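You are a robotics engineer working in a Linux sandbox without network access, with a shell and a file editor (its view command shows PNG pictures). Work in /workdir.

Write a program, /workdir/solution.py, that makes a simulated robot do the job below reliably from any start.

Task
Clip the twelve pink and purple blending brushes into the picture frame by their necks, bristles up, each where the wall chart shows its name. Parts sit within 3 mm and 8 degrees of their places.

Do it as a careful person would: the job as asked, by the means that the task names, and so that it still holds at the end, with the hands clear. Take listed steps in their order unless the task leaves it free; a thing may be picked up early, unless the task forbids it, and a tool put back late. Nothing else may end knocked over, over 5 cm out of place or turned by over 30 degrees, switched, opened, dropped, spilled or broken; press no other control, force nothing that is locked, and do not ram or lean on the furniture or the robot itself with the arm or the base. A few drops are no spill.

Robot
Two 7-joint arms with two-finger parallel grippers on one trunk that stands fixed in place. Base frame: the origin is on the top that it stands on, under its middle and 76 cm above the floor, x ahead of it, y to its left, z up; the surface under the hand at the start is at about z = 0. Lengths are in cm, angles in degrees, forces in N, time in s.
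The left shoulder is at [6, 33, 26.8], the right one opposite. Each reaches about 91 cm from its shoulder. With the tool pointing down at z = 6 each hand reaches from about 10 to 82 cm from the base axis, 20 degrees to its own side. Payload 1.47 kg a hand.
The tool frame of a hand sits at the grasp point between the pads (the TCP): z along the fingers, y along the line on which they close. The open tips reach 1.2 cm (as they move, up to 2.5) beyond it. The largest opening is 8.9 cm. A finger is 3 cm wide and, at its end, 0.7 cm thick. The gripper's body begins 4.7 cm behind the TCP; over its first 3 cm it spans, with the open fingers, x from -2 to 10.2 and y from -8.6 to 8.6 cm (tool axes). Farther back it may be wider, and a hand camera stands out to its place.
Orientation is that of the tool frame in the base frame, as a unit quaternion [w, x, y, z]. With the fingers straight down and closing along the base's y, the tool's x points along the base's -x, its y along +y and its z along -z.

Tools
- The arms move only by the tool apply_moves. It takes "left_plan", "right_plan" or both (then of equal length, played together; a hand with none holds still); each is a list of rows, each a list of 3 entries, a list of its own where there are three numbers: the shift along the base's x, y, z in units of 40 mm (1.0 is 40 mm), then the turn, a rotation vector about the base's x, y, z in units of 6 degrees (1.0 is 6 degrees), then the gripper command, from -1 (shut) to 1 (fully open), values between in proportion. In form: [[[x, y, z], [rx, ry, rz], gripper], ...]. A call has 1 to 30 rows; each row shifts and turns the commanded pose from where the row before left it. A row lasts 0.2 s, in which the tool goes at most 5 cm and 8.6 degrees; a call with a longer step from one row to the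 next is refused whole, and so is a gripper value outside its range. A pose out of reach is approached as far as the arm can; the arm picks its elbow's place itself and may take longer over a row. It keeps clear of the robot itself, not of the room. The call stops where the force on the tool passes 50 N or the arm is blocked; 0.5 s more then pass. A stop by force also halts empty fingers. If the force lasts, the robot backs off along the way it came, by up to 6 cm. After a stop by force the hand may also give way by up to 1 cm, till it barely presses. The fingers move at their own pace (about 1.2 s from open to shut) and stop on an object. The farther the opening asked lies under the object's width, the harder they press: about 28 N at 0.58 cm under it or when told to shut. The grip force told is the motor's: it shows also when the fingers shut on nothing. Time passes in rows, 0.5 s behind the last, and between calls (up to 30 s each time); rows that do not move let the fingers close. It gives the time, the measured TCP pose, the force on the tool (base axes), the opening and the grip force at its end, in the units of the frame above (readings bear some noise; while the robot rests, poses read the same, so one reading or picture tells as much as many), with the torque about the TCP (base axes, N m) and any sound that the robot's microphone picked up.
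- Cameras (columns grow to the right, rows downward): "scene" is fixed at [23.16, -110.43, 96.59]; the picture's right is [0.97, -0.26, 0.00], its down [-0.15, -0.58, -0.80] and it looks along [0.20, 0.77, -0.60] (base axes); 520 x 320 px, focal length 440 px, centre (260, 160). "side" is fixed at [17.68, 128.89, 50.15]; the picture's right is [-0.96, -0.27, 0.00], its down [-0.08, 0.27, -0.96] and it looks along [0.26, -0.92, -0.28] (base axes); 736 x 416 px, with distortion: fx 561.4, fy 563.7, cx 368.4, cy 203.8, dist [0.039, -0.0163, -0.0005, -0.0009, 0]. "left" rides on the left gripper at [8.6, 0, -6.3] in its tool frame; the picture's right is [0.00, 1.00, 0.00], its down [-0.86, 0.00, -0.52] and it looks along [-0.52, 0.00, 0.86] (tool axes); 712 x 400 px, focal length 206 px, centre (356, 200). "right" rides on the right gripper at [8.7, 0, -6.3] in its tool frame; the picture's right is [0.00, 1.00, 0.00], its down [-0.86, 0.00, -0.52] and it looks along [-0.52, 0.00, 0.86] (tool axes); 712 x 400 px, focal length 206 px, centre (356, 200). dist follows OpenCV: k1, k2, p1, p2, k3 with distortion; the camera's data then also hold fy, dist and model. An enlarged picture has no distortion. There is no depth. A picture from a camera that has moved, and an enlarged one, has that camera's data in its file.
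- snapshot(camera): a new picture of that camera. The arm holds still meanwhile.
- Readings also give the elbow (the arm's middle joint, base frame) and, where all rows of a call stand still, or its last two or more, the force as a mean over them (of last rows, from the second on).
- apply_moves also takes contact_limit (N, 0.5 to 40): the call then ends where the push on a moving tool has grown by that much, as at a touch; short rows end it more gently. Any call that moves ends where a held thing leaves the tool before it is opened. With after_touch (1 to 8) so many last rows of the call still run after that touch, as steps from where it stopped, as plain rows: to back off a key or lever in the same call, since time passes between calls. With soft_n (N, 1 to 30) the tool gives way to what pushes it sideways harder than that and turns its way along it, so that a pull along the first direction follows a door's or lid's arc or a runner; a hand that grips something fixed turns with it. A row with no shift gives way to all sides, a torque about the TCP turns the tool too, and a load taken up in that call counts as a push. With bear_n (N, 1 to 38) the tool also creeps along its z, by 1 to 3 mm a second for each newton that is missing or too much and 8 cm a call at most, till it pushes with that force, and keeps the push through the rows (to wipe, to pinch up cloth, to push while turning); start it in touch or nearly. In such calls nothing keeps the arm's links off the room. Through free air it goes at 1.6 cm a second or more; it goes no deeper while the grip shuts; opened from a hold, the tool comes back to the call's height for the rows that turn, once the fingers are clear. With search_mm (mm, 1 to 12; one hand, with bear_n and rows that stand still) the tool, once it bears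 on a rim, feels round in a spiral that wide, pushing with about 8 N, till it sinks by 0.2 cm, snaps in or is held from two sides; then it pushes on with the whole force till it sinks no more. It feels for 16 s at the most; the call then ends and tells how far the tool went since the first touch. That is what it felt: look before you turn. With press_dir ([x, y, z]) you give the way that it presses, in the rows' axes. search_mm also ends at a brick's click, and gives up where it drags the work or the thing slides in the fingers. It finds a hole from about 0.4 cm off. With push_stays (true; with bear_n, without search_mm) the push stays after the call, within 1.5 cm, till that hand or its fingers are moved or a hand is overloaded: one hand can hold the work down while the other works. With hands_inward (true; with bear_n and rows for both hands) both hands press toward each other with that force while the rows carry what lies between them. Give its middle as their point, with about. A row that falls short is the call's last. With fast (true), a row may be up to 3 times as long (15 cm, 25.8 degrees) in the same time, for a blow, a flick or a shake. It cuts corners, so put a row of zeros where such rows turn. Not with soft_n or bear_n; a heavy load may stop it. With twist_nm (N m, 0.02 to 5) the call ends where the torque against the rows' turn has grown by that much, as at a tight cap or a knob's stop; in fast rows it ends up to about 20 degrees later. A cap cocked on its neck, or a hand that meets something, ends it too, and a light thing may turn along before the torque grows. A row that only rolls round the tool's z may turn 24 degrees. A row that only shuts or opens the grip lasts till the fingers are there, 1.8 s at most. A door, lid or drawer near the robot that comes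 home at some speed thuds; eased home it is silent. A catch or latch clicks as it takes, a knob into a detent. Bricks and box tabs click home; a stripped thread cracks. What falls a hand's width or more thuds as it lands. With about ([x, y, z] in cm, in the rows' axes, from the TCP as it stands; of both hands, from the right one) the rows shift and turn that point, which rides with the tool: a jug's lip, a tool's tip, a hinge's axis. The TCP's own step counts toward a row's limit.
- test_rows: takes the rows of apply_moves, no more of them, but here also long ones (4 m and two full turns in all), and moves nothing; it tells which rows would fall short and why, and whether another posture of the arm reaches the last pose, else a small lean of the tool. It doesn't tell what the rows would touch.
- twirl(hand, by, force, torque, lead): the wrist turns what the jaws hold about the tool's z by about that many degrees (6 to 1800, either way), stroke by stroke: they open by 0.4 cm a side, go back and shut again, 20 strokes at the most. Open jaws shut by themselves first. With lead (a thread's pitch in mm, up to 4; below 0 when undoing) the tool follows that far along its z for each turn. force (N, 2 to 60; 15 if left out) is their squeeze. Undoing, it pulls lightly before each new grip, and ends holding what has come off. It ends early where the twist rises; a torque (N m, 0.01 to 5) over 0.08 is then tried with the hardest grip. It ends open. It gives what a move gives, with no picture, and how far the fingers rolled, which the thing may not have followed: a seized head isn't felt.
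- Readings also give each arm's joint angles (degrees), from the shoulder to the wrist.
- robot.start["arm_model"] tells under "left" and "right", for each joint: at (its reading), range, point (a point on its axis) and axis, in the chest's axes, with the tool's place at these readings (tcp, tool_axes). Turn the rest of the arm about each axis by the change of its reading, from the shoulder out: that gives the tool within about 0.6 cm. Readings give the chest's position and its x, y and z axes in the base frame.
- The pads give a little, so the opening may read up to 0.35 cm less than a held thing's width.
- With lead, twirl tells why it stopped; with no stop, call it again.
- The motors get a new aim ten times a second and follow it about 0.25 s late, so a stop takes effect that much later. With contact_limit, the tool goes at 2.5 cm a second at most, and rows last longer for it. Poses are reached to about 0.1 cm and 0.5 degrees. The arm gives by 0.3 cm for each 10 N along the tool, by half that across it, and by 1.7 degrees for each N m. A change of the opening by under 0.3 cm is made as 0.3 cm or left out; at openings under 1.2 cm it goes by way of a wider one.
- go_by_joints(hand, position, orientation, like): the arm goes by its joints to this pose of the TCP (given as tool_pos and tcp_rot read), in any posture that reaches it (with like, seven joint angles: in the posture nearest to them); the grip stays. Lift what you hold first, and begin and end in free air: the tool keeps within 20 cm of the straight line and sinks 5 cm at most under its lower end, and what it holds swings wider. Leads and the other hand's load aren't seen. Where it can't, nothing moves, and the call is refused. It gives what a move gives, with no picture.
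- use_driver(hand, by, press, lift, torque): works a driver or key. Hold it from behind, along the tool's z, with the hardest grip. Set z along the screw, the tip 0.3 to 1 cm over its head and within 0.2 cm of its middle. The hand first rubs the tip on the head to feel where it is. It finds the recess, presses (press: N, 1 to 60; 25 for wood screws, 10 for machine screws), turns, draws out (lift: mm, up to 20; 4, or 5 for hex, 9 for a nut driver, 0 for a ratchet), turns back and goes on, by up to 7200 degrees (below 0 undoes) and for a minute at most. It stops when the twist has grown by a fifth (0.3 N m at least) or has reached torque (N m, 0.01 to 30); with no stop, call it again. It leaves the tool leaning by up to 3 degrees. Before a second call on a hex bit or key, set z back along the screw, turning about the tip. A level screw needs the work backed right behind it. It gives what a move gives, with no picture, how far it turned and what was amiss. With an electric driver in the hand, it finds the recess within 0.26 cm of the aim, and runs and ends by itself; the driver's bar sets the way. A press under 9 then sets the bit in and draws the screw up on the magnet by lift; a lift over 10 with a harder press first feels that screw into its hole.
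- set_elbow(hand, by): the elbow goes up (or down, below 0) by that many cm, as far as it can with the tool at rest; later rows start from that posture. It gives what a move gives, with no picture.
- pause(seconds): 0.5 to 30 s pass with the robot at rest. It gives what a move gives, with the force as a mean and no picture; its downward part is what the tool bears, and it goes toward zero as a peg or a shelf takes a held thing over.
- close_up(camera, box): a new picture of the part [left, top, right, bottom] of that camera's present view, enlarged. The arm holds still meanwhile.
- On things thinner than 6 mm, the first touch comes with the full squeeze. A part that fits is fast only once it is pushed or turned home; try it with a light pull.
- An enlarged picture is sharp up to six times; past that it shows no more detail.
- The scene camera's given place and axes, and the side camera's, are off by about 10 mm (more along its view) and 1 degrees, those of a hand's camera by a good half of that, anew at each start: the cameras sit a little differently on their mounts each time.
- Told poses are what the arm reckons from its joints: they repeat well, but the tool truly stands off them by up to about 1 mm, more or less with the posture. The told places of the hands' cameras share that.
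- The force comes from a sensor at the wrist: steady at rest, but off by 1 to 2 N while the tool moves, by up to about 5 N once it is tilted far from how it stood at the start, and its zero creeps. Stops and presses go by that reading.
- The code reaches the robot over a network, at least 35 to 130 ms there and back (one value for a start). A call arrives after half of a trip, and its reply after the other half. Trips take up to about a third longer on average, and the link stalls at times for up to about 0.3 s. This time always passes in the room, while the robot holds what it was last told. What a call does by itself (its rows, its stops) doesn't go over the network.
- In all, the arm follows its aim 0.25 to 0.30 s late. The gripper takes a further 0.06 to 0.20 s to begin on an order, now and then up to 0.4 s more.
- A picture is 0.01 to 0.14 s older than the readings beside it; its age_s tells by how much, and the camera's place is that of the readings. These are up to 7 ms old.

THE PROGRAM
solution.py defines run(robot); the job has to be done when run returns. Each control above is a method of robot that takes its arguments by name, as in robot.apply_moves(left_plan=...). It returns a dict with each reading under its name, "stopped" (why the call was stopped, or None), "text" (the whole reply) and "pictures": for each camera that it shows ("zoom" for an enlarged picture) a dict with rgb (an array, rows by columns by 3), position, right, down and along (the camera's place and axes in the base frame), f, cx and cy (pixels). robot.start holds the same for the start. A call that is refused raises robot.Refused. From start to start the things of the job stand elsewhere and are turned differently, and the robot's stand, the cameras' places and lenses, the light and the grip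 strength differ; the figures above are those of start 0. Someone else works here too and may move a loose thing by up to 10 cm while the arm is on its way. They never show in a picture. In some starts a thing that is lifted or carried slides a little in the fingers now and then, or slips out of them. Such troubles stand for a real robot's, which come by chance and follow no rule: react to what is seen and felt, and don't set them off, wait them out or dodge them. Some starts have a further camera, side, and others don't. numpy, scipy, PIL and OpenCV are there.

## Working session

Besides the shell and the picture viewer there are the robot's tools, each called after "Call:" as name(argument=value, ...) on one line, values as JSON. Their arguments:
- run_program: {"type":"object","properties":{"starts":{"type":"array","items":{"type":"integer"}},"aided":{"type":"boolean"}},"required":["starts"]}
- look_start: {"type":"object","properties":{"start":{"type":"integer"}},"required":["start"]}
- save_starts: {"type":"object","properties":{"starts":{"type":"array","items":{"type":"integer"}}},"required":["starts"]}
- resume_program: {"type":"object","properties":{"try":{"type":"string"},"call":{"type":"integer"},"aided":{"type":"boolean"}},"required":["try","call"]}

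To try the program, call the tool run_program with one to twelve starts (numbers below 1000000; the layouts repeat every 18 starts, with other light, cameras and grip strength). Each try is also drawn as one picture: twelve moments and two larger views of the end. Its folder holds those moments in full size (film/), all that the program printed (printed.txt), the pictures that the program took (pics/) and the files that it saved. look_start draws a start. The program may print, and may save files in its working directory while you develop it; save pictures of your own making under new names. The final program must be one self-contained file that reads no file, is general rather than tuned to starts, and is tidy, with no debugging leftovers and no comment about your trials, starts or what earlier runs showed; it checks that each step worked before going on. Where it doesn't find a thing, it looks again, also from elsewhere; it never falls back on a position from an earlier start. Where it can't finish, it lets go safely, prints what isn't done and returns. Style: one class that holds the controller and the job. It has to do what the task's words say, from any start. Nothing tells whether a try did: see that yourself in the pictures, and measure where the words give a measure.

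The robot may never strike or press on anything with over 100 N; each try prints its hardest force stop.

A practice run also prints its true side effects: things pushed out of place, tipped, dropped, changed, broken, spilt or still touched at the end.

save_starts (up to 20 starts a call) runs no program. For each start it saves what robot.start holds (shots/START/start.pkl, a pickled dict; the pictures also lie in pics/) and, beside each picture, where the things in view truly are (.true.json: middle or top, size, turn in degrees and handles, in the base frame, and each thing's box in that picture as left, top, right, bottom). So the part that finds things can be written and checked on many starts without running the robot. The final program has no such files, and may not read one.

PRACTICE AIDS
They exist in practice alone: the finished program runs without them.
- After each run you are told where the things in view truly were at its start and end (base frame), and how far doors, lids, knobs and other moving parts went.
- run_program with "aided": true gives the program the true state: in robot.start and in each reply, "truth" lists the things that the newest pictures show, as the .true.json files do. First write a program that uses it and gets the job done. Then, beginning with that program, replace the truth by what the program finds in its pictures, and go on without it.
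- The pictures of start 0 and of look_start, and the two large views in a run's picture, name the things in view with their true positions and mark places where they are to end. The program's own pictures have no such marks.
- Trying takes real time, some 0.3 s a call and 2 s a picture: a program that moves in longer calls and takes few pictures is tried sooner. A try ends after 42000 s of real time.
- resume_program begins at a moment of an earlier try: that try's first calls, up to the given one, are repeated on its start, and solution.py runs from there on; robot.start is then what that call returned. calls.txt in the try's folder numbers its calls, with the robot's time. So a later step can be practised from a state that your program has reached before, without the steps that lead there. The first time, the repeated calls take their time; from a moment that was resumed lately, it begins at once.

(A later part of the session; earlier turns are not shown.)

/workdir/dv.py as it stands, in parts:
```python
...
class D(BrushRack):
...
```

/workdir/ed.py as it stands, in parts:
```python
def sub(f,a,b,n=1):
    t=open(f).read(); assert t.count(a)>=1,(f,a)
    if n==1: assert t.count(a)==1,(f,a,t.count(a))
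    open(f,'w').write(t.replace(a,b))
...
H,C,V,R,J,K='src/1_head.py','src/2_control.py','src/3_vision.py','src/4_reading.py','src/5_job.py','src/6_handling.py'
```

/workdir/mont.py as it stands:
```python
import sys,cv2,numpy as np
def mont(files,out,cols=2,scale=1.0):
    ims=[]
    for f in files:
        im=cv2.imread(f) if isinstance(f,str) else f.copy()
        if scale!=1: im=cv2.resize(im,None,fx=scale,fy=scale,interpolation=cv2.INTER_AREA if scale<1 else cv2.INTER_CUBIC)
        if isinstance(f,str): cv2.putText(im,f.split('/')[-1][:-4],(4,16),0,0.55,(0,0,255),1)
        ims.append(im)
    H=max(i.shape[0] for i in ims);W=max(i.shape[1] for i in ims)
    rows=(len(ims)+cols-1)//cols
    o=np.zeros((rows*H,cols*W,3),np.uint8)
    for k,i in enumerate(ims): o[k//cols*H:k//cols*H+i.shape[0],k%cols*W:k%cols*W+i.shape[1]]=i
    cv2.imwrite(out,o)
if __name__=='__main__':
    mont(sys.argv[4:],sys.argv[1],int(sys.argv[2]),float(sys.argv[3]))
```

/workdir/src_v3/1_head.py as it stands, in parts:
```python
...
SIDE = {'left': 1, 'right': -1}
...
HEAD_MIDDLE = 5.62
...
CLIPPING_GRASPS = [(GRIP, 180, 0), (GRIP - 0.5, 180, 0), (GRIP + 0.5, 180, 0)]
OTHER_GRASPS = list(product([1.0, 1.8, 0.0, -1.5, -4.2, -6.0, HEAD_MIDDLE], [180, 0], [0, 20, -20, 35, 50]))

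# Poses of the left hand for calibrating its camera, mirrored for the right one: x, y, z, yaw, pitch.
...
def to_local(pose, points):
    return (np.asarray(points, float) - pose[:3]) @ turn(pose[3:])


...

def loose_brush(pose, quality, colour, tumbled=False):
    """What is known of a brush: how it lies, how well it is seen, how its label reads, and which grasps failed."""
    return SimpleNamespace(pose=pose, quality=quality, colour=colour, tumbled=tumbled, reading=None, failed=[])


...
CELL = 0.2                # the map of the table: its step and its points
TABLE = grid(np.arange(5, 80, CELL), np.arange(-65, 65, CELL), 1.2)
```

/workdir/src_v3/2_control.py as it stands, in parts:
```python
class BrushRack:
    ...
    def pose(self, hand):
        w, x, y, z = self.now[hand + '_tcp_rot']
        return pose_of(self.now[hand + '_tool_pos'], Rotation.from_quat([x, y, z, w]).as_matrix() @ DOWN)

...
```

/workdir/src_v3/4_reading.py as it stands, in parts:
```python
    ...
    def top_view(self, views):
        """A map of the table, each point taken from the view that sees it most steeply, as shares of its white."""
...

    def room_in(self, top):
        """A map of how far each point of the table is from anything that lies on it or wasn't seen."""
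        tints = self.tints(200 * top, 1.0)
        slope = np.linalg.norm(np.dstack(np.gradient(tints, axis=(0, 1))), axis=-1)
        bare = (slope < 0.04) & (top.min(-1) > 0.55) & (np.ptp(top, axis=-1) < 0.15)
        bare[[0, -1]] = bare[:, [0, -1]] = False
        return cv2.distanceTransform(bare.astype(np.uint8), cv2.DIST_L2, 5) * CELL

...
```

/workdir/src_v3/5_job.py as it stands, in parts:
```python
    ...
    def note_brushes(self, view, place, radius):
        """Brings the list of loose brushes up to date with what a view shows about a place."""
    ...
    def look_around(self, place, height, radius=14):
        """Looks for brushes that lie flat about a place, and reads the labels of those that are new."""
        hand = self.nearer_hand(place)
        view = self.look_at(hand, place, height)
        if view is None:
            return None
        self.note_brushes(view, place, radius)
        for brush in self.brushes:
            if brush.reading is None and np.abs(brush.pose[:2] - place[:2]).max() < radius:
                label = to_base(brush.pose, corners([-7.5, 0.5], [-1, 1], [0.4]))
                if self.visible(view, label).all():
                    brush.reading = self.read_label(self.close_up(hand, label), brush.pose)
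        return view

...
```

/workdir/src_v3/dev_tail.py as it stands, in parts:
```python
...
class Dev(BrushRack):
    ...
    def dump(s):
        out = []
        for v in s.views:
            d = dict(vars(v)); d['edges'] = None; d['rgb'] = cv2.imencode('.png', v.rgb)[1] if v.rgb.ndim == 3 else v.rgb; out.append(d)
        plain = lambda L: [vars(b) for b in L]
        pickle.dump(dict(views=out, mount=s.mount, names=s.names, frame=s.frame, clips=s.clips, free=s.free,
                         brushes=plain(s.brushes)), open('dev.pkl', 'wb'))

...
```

View /workdir/tmp/m.png

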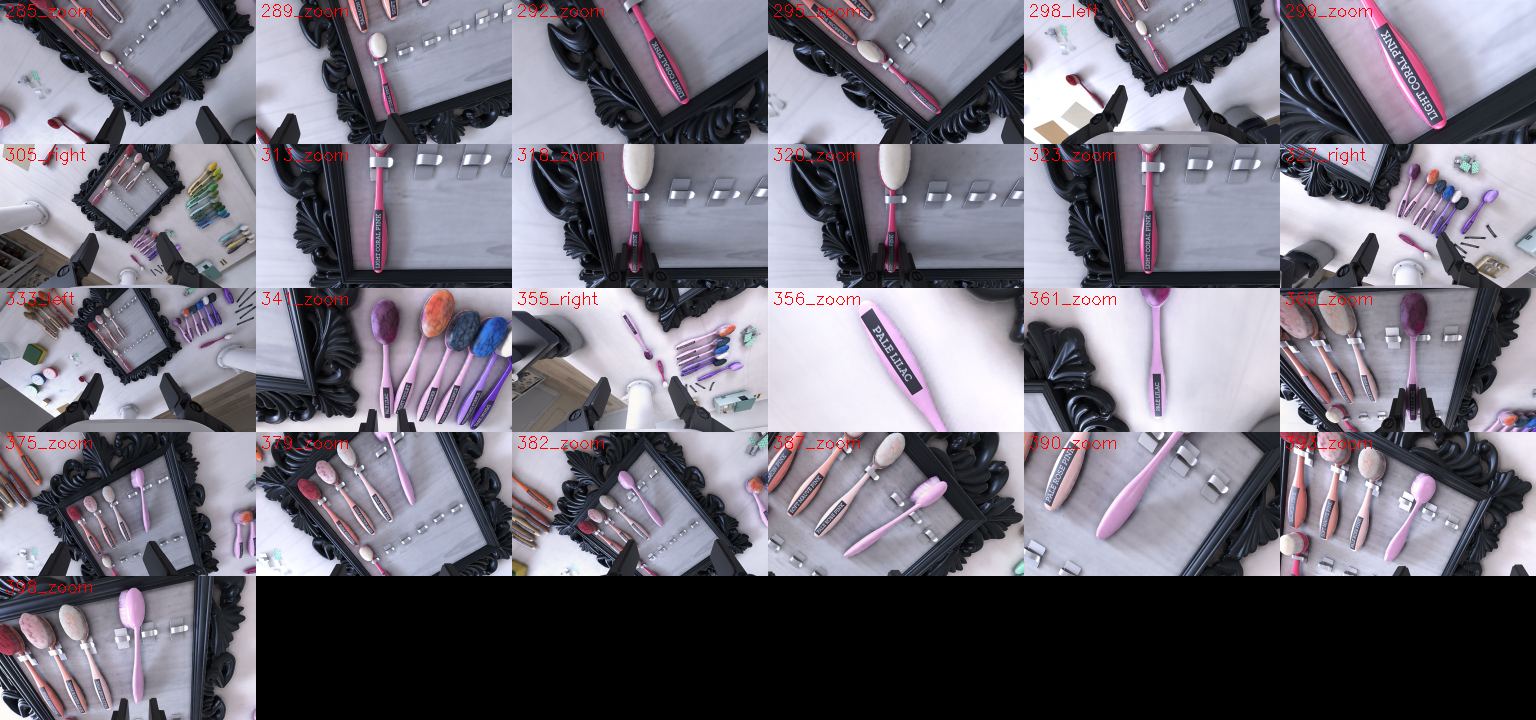

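```bash
cd /workdir; for r in 021_start101 021_start90 021_start93 021_start95; do echo == $r; grep -n "MISS\|BY JOINTS" runs/$r/log.txt | sed 's/  */ /g; s/\[ /[/g; s/ \]/]/g' | cut -c1-230 | head -9; done; for r in 020_start72 020_start73 020_start75 020_start77 020_start83; do echo == $r; grep " take " runs/$r/log.txt | grep -v true | sed 's/  */ /g; s/\[ /[/g; s/ \]/]/g' | grep -v "(-3.5, 180, 0)" | cut -c1-150; done
```

```text
== 021_start101
108: MISS rise right [51. -15.6 12. 90.2 -0.3 -0.3] [50.7 -15.7 11. 90.2 0.1 0.1] [51. 13. -31. 124. 9. 45. 105.] clock: 730.8 left_tool_pos: [26.09, 29.29, 20.09] left_tcp_rot: [-0.02, 0.97, -0.089, -0.227] left_force: [0.7, -0.7
130: MISS rise right [35.9 -15.4 12. 90.7 -0.6 -0.4] [35.8 -15.6 11.3 90.6 0. -0.2] [44. -14. -14. 152. -5. 42. 124.] clock: 832.1 left_tool_pos: [25.42, 8.7, 9.2] left_tcp_rot: [0.003, 1.0, -0.002, -0.006] left_force: [0.8, -0.9,
150: MISS rise left [50.9 14.1 12. -89.6 -12.6 0.4] [50.8 14.2 11.1 -89.3 -11.8 0.] [52. 12. -34. 126. 27. 43. 90.] clock: 918.1 left_tool_pos: [50.75, 14.22, 11.12] left_tcp_rot: [0.073, 0.699, 0.708, -0.072] left_force: [0.5, -0
192: MISS rise left [51.2 14.1 12. -89.5 -12.5 0.3] [51. 14.1 11.1 -89.2 -12.1 0.2] [63. 15. -45. 126. 32. 44. 87.] clock: 1149.8 left_tool_pos: [50.99, 14.12, 11.1] left_tcp_rot: [0.076, 0.698, 0.708, -0.073] left_force: [0.5, -1
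338: MISS rise left [36.4 13.8 12. -89.4 -12.1 0.7] [36. 13.9 11.3 -89.3 -11.7 0.1] [58. -17. -31. 155. 3. 34. 116.] clock: 2000.3 left_tool_pos: [36.04, 13.92, 11.34] left_tcp_rot: [0.073, 0.699, 0.708, -0.071] left_force: [0.7, 
510: BY JOINTS right [5.1 -10.9 21.] [91. -50. 1. 159. 1. 74. -1.]
== 021_start90
5: MISS rise right [56. -10.7 12. 90.2 -0.2 -0.4] [55.7 -10.8 11. 90.2 0.1 -0.2] [56. 26. -35. 108. 19. 51. 101.] clock: 115.5 left_tool_pos: [41.17, 17.13, 15.58] left_tcp_rot: [0.027, 0.969, -0.208, 0.131] left_force: [-0.3, -0.
51: MISS rise right [56.3 -10.5 12. 90.5 -0.4 -0.6] [56. -10.7 10.9 90.3 -0.3 -0.] [157. -35. -126. 106. -34. 56. 136.] clock: 354.4 left_tool_pos: [52.09, 16.11, 15.56] left_tcp_rot: [0.021, 0.976, -0.173, 0.13] left_force: [0.2,
73: MISS rise right [56.4 -10.4 12. 90.5 -0.4 -0.2] [56.3 -10.2 10.9 90.5 -0. 0.2] [73. 39. -58. 105. 38. 59. 89.] clock: 459.3 left_tool_pos: [37.89, 15.44, 15.75] left_tcp_rot: [0.034, 0.96, -0.247, 0.125] left_force: [0.2, 0.1,
79: MISS rise right [56.7 -10.3 12. 90.8 -0.1 -0.2] [56.5 -10.3 11. 90.8 -0.2 -0.3] [81. 53. -74. 103. 55. 69. 80.] clock: 530.2 left_tool_pos: [32.58, 20.74, 15.64] left_tcp_rot: [0.027, 0.969, -0.212, 0.126] left_force: [0.3, 0.
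85: MISS rise right [56.8 -10.3 12. 90.8 -0.6 -0.] [56.6 -10.3 10.9 90.8 -0.2 -0.] [83. 62. -81. 101. 64. 77. 76.] clock: 603.4 left_tool_pos: [32.72, 20.73, 15.69] left_tcp_rot: [0.028, 0.969, -0.212, 0.127] left_force: [0.3, 0.1
91: MISS rise right [57. -10.3 12. 91.1 -0.4 -0.2] [56.8 -10.3 10.8 90.6 -0. 0.2] [83. 69. -86. 100. 70. 83. 74.] clock: 673.1 left_tool_pos: [32.87, 20.67, 15.7] left_tcp_rot: [0.03, 0.969, -0.208, 0.126] left_force: [0.5, 0.0, 0
125: MISS rise right [57.2 -10.3 12. 91.1 -0.3 -0.2] [57. -10.3 10.7 91.1 0.1 0.1] [83. 74. -90. 99. 74. 88. 73.] clock: 849.2 left_tool_pos: [26.68, 33.02, 19.21] left_tcp_rot: [-0.001, 0.983, 0.003, -0.181] left_force: [0.8, -0.
175: MISS rise right [42. -10.4 12. 91.3 -0.6 -0.2] [41.8 -10.4 11.2 91.3 -0.1 -0.1] [115. 63. -96. 131. 66. 77. 75.] clock: 1136.9 left_tool_pos: [31.09, 13.47, 9.02] left_tcp_rot: [-0.004, 1.0, 0.01, 0.011] left_force: [0.9, 0.0
224: MISS rise left [57. 19. 12. -88.8 -12.3 0.5] [56.7 19. 11. -88.7 -12. 0.2] [66. 33. -61. 114. 49. 58. 70.] clock: 1270.8 left_tool_pos: [56.66, 19.03, 11.02] left_tcp_rot: [0.076, 0.695, 0.711, -0.072] left_force: [1.0, 0.2, 
== 021_start93
5: MISS rise right [55.9 -5.4 12. 90.1 -0.4 -0.2] [55.6 -5.6 10.9 90.2 0.1 -0.1] [63. 32. -39. 102. 24. 55. 103.] clock: 119.3 left_tool_pos: [40.79, 20.95, 15.63] left_tcp_rot: [0.021, 0.978, -0.165, 0.126] left_force: [0.1, -0.3
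41: MISS rise right [56.2 -5.4 12. 90.2 -0.6 -0.6] [55.9 -5.6 10.8 90.2 0.1 -0.1] [70. 37. -50. 100. 33. 58. 98.] clock: 274.2 left_tool_pos: [24.56, 42.13, 19.29] left_tcp_rot: [0.042, 0.957, 0.225, -0.177] left_force: [-0.5, -0.
72: MISS rise right [41.1 -5. 12. 90.8 -0.6 -0.5] [40.8 -5.5 11. 90.6 0.2 0.] [82. 7. -44. 132. 7. 43. 122.] clock: 426.6 left_tool_pos: [30.76, 19.2, 8.96] left_tcp_rot: [-0.006, 1.0, 0.023, -0.002] left_force: [-0.6, -0.4, -0.2]
85: MISS rise right [56.7 -4.7 12. 90.8 -0.5 -0.5] [56.4 -4.7 10.9 90.9 -0.1 -0.1] [78. 47. -63. 97. 46. 65. 91.] clock: 495.4 left_tool_pos: [46.68, 11.45, 9.28] left_tcp_rot: [0.004, 1.0, 0.007, -0.01] left_force: [-0.5, -0.4, -
97: BY JOINTS right [8.8 -9.8 21.] [81. -60. 2. 166. 2. 66. -2.]
144: MISS rise left [56.6 24.6 12. -89.4 -12.3 0.2] [56.4 24.7 11.1 -89.2 -12. -0.1] [120. -42. -108. 117. -36. 52. 121.] clock: 728.3 left_tool_pos: [56.4, 24.69, 11.09] left_tcp_rot: [0.074, 0.698, 0.708, -0.074] left_force: [-0
239: MISS rise left [41.4 24.4 12. -89.7 -11.9 0.2] [41.3 24.5 11.4 -89.7 -11.9 0.2] [82. -38. -76. 149. -36. 46. 126.] clock: 1096.4 left_tool_pos: [41.29, 24.54, 11.37] left_tcp_rot: [0.075, 0.701, 0.705, -0.072] left_force: [-0
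350: MISS rise right [56.9 -4.7 12. 90.8 -0.4 -0.4] [56.8 -4.8 10.9 90.3 0. -0.2] [156. -62. -102. 94. -62. 77. 154.] clock: 1588.3 left_tool_pos: [46.58, 19.68, 9.16] left_tcp_rot: [-0.002, 1.0, 0.028, -0.001] left_force: [-0.6, 
== 021_start95
17: MISS rise right [56.1 -20.6 12. 90.2 -0.5 -0.3] [55.8 -20.7 11. 89.7 0.1 -0.1] [44. 19. -32. 116. 14. 48. 94.] clock: 144.3 left_tool_pos: [49.68, -2.65, 6.6] left_tcp_rot: [0.0, 1.0, 0.005, 0.003] left_force: [0.1, 0.1, -0.3]
61: MISS rise left [56.1 8.6 12. -90.2 -12.3 0.2] [55.9 8.6 11. -90.1 -11.8 -0.1] [80. 48. -72. 106. 64. 69. 74.] clock: 403.7 left_tool_pos: [55.93, 8.56, 11.05] left_tcp_rot: [0.072, 0.704, 0.703, -0.073] left_force: [0.1, 0.1, 
74: MISS rise right [56.6 -20.7 12. 89.8 -0.4 -0.6] [56.2 -20.8 10.9 89.8 -0.2 0.] [27. 18. -14. 116. 6. 47. 100.] clock: 463.4 left_tool_pos: [23.66, 21.82, 18.57] left_tcp_rot: [-0.039, 0.949, -0.275, -0.146] left_force: [0.5, 0
75: MISS take left [20.1 22.9 4.4 -107.1 35. 0.] [19.4 20.1 6.5 -106.8 34.9 0.1] [175. 111. -88. 158. 63. 106. 81.] clock: 492.2 left_tool_pos: [19.42, 20.13, 6.47] left_tcp_rot: [-0.178, 0.766, 0.569, 0.241] left_force: [0.6, 0.9
76: MISS take left [20.3 23.8 3.1 -107.1 35. 0.] [19.7 20.8 5.6 -107.2 34.8 -0.5] [175. 81. -89. 162. 53. 81. 92.] clock: 494.3 left_tool_pos: [19.71, 20.8, 5.6] left_tcp_rot: [-0.181, 0.767, 0.567, 0.238] left_force: [1.0, 0.3, -
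77: MISS take left [19.6 21.3 6.8 -107.1 35. 0.] [19.8 20.9 6. -107.4 34.8 -0.4] [176. 94. -88. 161. 58. 91. 86.] clock: 496.8 left_tool_pos: [19.79, 20.91, 6.05] left_tcp_rot: [-0.18, 0.768, 0.566, 0.239] left_force: [1.3, 0.6, -
80: BY JOINTS left [27.2 29.6 21.] [9. -45. 0. 156. 0. 78. 0.]
92: MISS rise right [41.3 -20.6 12. 90.4 -0.3 -0.5] [41. -20.7 11.3 90.3 0.2 -0.5] [19. -8. 1. 147. -0. 41. 109.] clock: 600.4 left_tool_pos: [26.28, 11.36, 15.58] left_tcp_rot: [0.052, 0.911, -0.391, 0.119] left_force: [0.5, 0.3,
118: MISS let_go left [8.7 -3.2 7.8 -120. 0.4 30.1] [10. -2. 6.9 -120. 0.4 30.1] [22. -31. 82. 164. 6. 13. 160.] clock: 757.9 left_tool_pos: [9.95, -1.95, 6.91] left_tcp_rot: [0.223, 0.837, 0.482, 0.133] left_force: [0.7, -0.2, 0.
== 020_start72
 105s v37 take right [37.8 -38.5 0.58 14.1 -0. 0.] (1.0, 180, 0) op 0.99 q 0.65
 153s v45 take left [53.47 25.37 1.03 -2.79 -7. 180.] (1.0, 180, 0) op 1.12 q 0.69
 218s v60 take left [36.5 27.44 0.58 349.17 0. 0.] (0.0, 180, 0) op 1.44 q 0.59
 239s v67 take right [32.27 -32.86 0.58 4.27 -0. 0.] (1.8, 180, 0) op 0.83 q 0.56
 261s v74 take right [32.52 -17.92 0.58 8.65 0. -0.] (1.0, 180, 0) op 0.99 q 0.58
== 020_start73
 98s v37 take left [21.88 43.89 0.58 253.8 -0. 0.] (1.0, 180, 0) op 1.2 q 0.7
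 153s v45 take right [50.04 -11.99 1.02 -28.86 -7. 180.] (1.0, 180, 0) op 1.12 q 0.73
 246s v67 take left [37.45 37.73 0.58 350.14 0. 0.] (0.0, 180, 0) op 1.4 q 0.58
 263s v74 take right [32.22 -22.9 0.58 3.62 -0. 0.] (1.0, 180, 0) op 1.07 q 0.55
== 020_start75
 148s v51 take left [36.4 32.55 0.58 349.12 0. 0.] (0.0, 180, 0) op 1.44 q 0.6
 168s v58 take right [32.41 -27.93 0.58 4.4 -0. 0.] (1.8, 180, 0) op 0.79 q 0.48
 200s v65 take right [32.61 -12.87 0.58 8.72 0. 0.] (1.0, 180, 0) op 1.08 q 0.55
== 020_start77
== 020_start83
```

```bash
cd /workdir; cat dv.py; cat t18.py; cat src/trace.txt; cat ed.py
```

```text
import pickle,sys,time,glob,os,numpy as np,cv2
sys.path.insert(0,'/workdir')
from mont import mont
np.set_printoptions(suppress=True,precision=2,linewidth=200)
exec(compile(''.join(open(f).read() for f in sorted(glob.glob('/workdir/src/[1-9]_*.py'))),'src','exec'))
class D(BrushRack):
    def __init__(s,run):
        super().__init__(SimpleNamespace(start={}))
        P=pickle.load(open(f'/workdir/runs/{run}/dev.pkl','rb')); s.run_name=run
        s.mount,s.frame,s.clips,s.free=P['mount'],P['frame'],P['clips'],P['free']
        s.names=P.get('names') or [c['name'] for c in P['cells']]; s.brushes=[SimpleNamespace(**c) for c in P['brushes']]; s.V=P['views']
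    def v(s,k):
        v=SimpleNamespace(**s.V[k]); v.rgb=cv2.imdecode(v.rgb,1); return v
    def tagged(s,t): return [s.v(k) for k,v in enumerate(s.V) if t in v['tag']]
    def truth(s,v): return np.array([(*t['centre'],t['yaw'],t['tilt']) for t in v.truth or [] if t['name']=='blending brush']).reshape(-1,5)
    def draw(s,v,poses=(),txt=''):
        im=np.ascontiguousarray(v.rgb[...,::-1])
        for p in poses:
            for a in s.project(v,to_base(p,s.outline(v,p)[0])): cv2.circle(im,tuple((a*16).astype(int)),10,(0,255,0),-1,shift=4)
        cv2.putText(im,f'{v.k} {v.tag[:24]} {txt}',(4,18),0,0.6,(0,0,255),2); return im
if __name__=='__main__':
    s=D(sys.argv[1]); ims=[]
    for a in sys.argv[4:]:
        if a[0].isdigit():
            r=[int(x) for x in a.split('-')]; ims+=[s.draw(s.v(k)) for k in range(r[0],min(r[-1]+1,len(s.V)))]
        else: ims+=[s.draw(v) for v in s.tagged(a)]
    mont(ims,'/workdir/tmp/m.png',int(sys.argv[2]),float(sys.argv[3]))
from dv import *
ims=[]
for run in sys.argv[1:]:
    s=D(run); V=[]
    for k,v in enumerate(s.V[:40]):
        if v['tag'].startswith('calibrate') or v['tag'] in('look_at<find_frame','look_at<look_around'):
            V.append(s.v(k))
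            if 'find_clips' in s.V[k+1]['tag'] : pass
        if 'take' in v['tag']: break
    n=[i for i,v in enumerate(V) if 'look_around' in v.tag][3]; V=V[:n+1]
    top=s.top_view(V); im=np.clip(top[...,::-1]*220,0,255).astype(np.uint8)
    im2=im.copy(); im2[s.free<2.2]=im2[s.free<2.2]*0.6
    ims.append(np.ascontiguousarray(im2[::-1,::-1]))
cv2.imwrite('tmp/m.png',np.vstack([np.hstack(ims[i:i+2]) for i in range(0,len(ims),2)]))
lay_down turn_over search check_alldef sub(f,a,b,n=1):
    t=open(f).read(); assert t.count(a)>=1,(f,a)
    if n==1: assert t.count(a)==1,(f,a,t.count(a))
    open(f,'w').write(t.replace(a,b))
def between(f,a,b,new):
    t=open(f).read(); i=t.index(a); j=t.index(b,i) if b else len(t); open(f,'w').write(t[:i]+new+t[j:])
H,C,V,R,J,K='src/1_head.py','src/2_control.py','src/3_vision.py','src/4_reading.py','src/5_job.py','src/6_handling.py'
```

```bash
cd /workdir; cat > tmp/e1.py <<'EOF'
import sys; sys.path.insert(0,'/workdir')
from ed import *
sub(H,"""OTHER_GRASPS = list(product([1.0, 1.8, 0.0, -1.5, -4.2, -6.0, HEAD_MIDDLE], [180, 0], [0, 20, -20, 35, 50]))
""","""NUDGING_GRASPS = [(-1.5, 180, 0), (0.0, 180, 0)]
OTHER_GRASPS = list(product([1.0, 1.8, 0.0, -1.5, -4.2, -6.0, HEAD_MIDDLE], [180, 0], [0, 20, -20, 35, 50]))
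""")
sub(R,'''    def room_in(self, top):
        """A map of how far each point of the table is from anything that lies on it or wasn't seen."""
''','''    def room_in(self, top):
        """A map of how far each point of the table is from what wasn't seen, or lies on it and is no loose brush."""
''')
sub(R,"""        bare[[0, -1]] = bare[:, [0, -1]] = False
""","""        for brush in self.brushes:
            bare |= off_line(brush.pose, TABLE) < 2.4
        bare[[0, -1]] = bare[:, [0, -1]] = False
""")
sub(H,'''def loose_brush(''','''def off_line(pose, points):
    """How far points are from the middle line of a brush at this pose, as seen from above."""
    x, y, _ = np.moveaxis(to_local(np.r_[pose[:4], 0, 0], points), -1, 0)
    return np.hypot(np.maximum(np.abs(x) - 6.5, 0), y)


def loose_brush(''')
EOF
python tmp/e1.py
cat > t19.py <<'EOF'
from dv import *
ims=[]
for run in sys.argv[1:]:
    s=D(run); V=[]
    for k,v in enumerate(s.V[:45]):
        if v['tag'].startswith('calibrate') or v['tag'] in('look_at<find_frame','look_at<look_around'):
            V.append(s.v(k))
        if 'take' in v['tag']: break
    n=[i for i,v in enumerate(V) if 'look_around' in v.tag][3]; V=V[:n+1]
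    s.frame=V[-1].frame; s.brushes=[]
    for v,(side,x) in zip(V[-4:],product(SIDE.values(),(-9,-25))): s.note_brushes(v,s.frame[:2]+[x,31*side],14)
    top=s.top_view(V); s.free=s.room_in(top); im=np.clip(top[...,::-1]*220,0,255).astype(np.uint8)
    pickle.dump((top,s.free,s.frame,s.clips,[b.pose for b in s.brushes]),open(f'tmp/map_{run}.pkl','wb'))
    im2=im.copy(); im2[s.free<2.2]=im2[s.free<2.2]*0.6
    for x in range(10,80,10):
        for y in range(-60,61,10): cv2.circle(im2,(int((y+65)/CELL),int((x-5)/CELL)),2,(0,0,255),-1)
    ims.append(np.ascontiguousarray(im2[::-1,::-1]))
cv2.imwrite('tmp/m.png',np.vstack([np.hstack(ims[i:i+2]) for i in range(0,len(ims),2)]))
EOF
python t19.py 020_start72 020_start73 021_start95 021_start101
```

```text
(no output)
```

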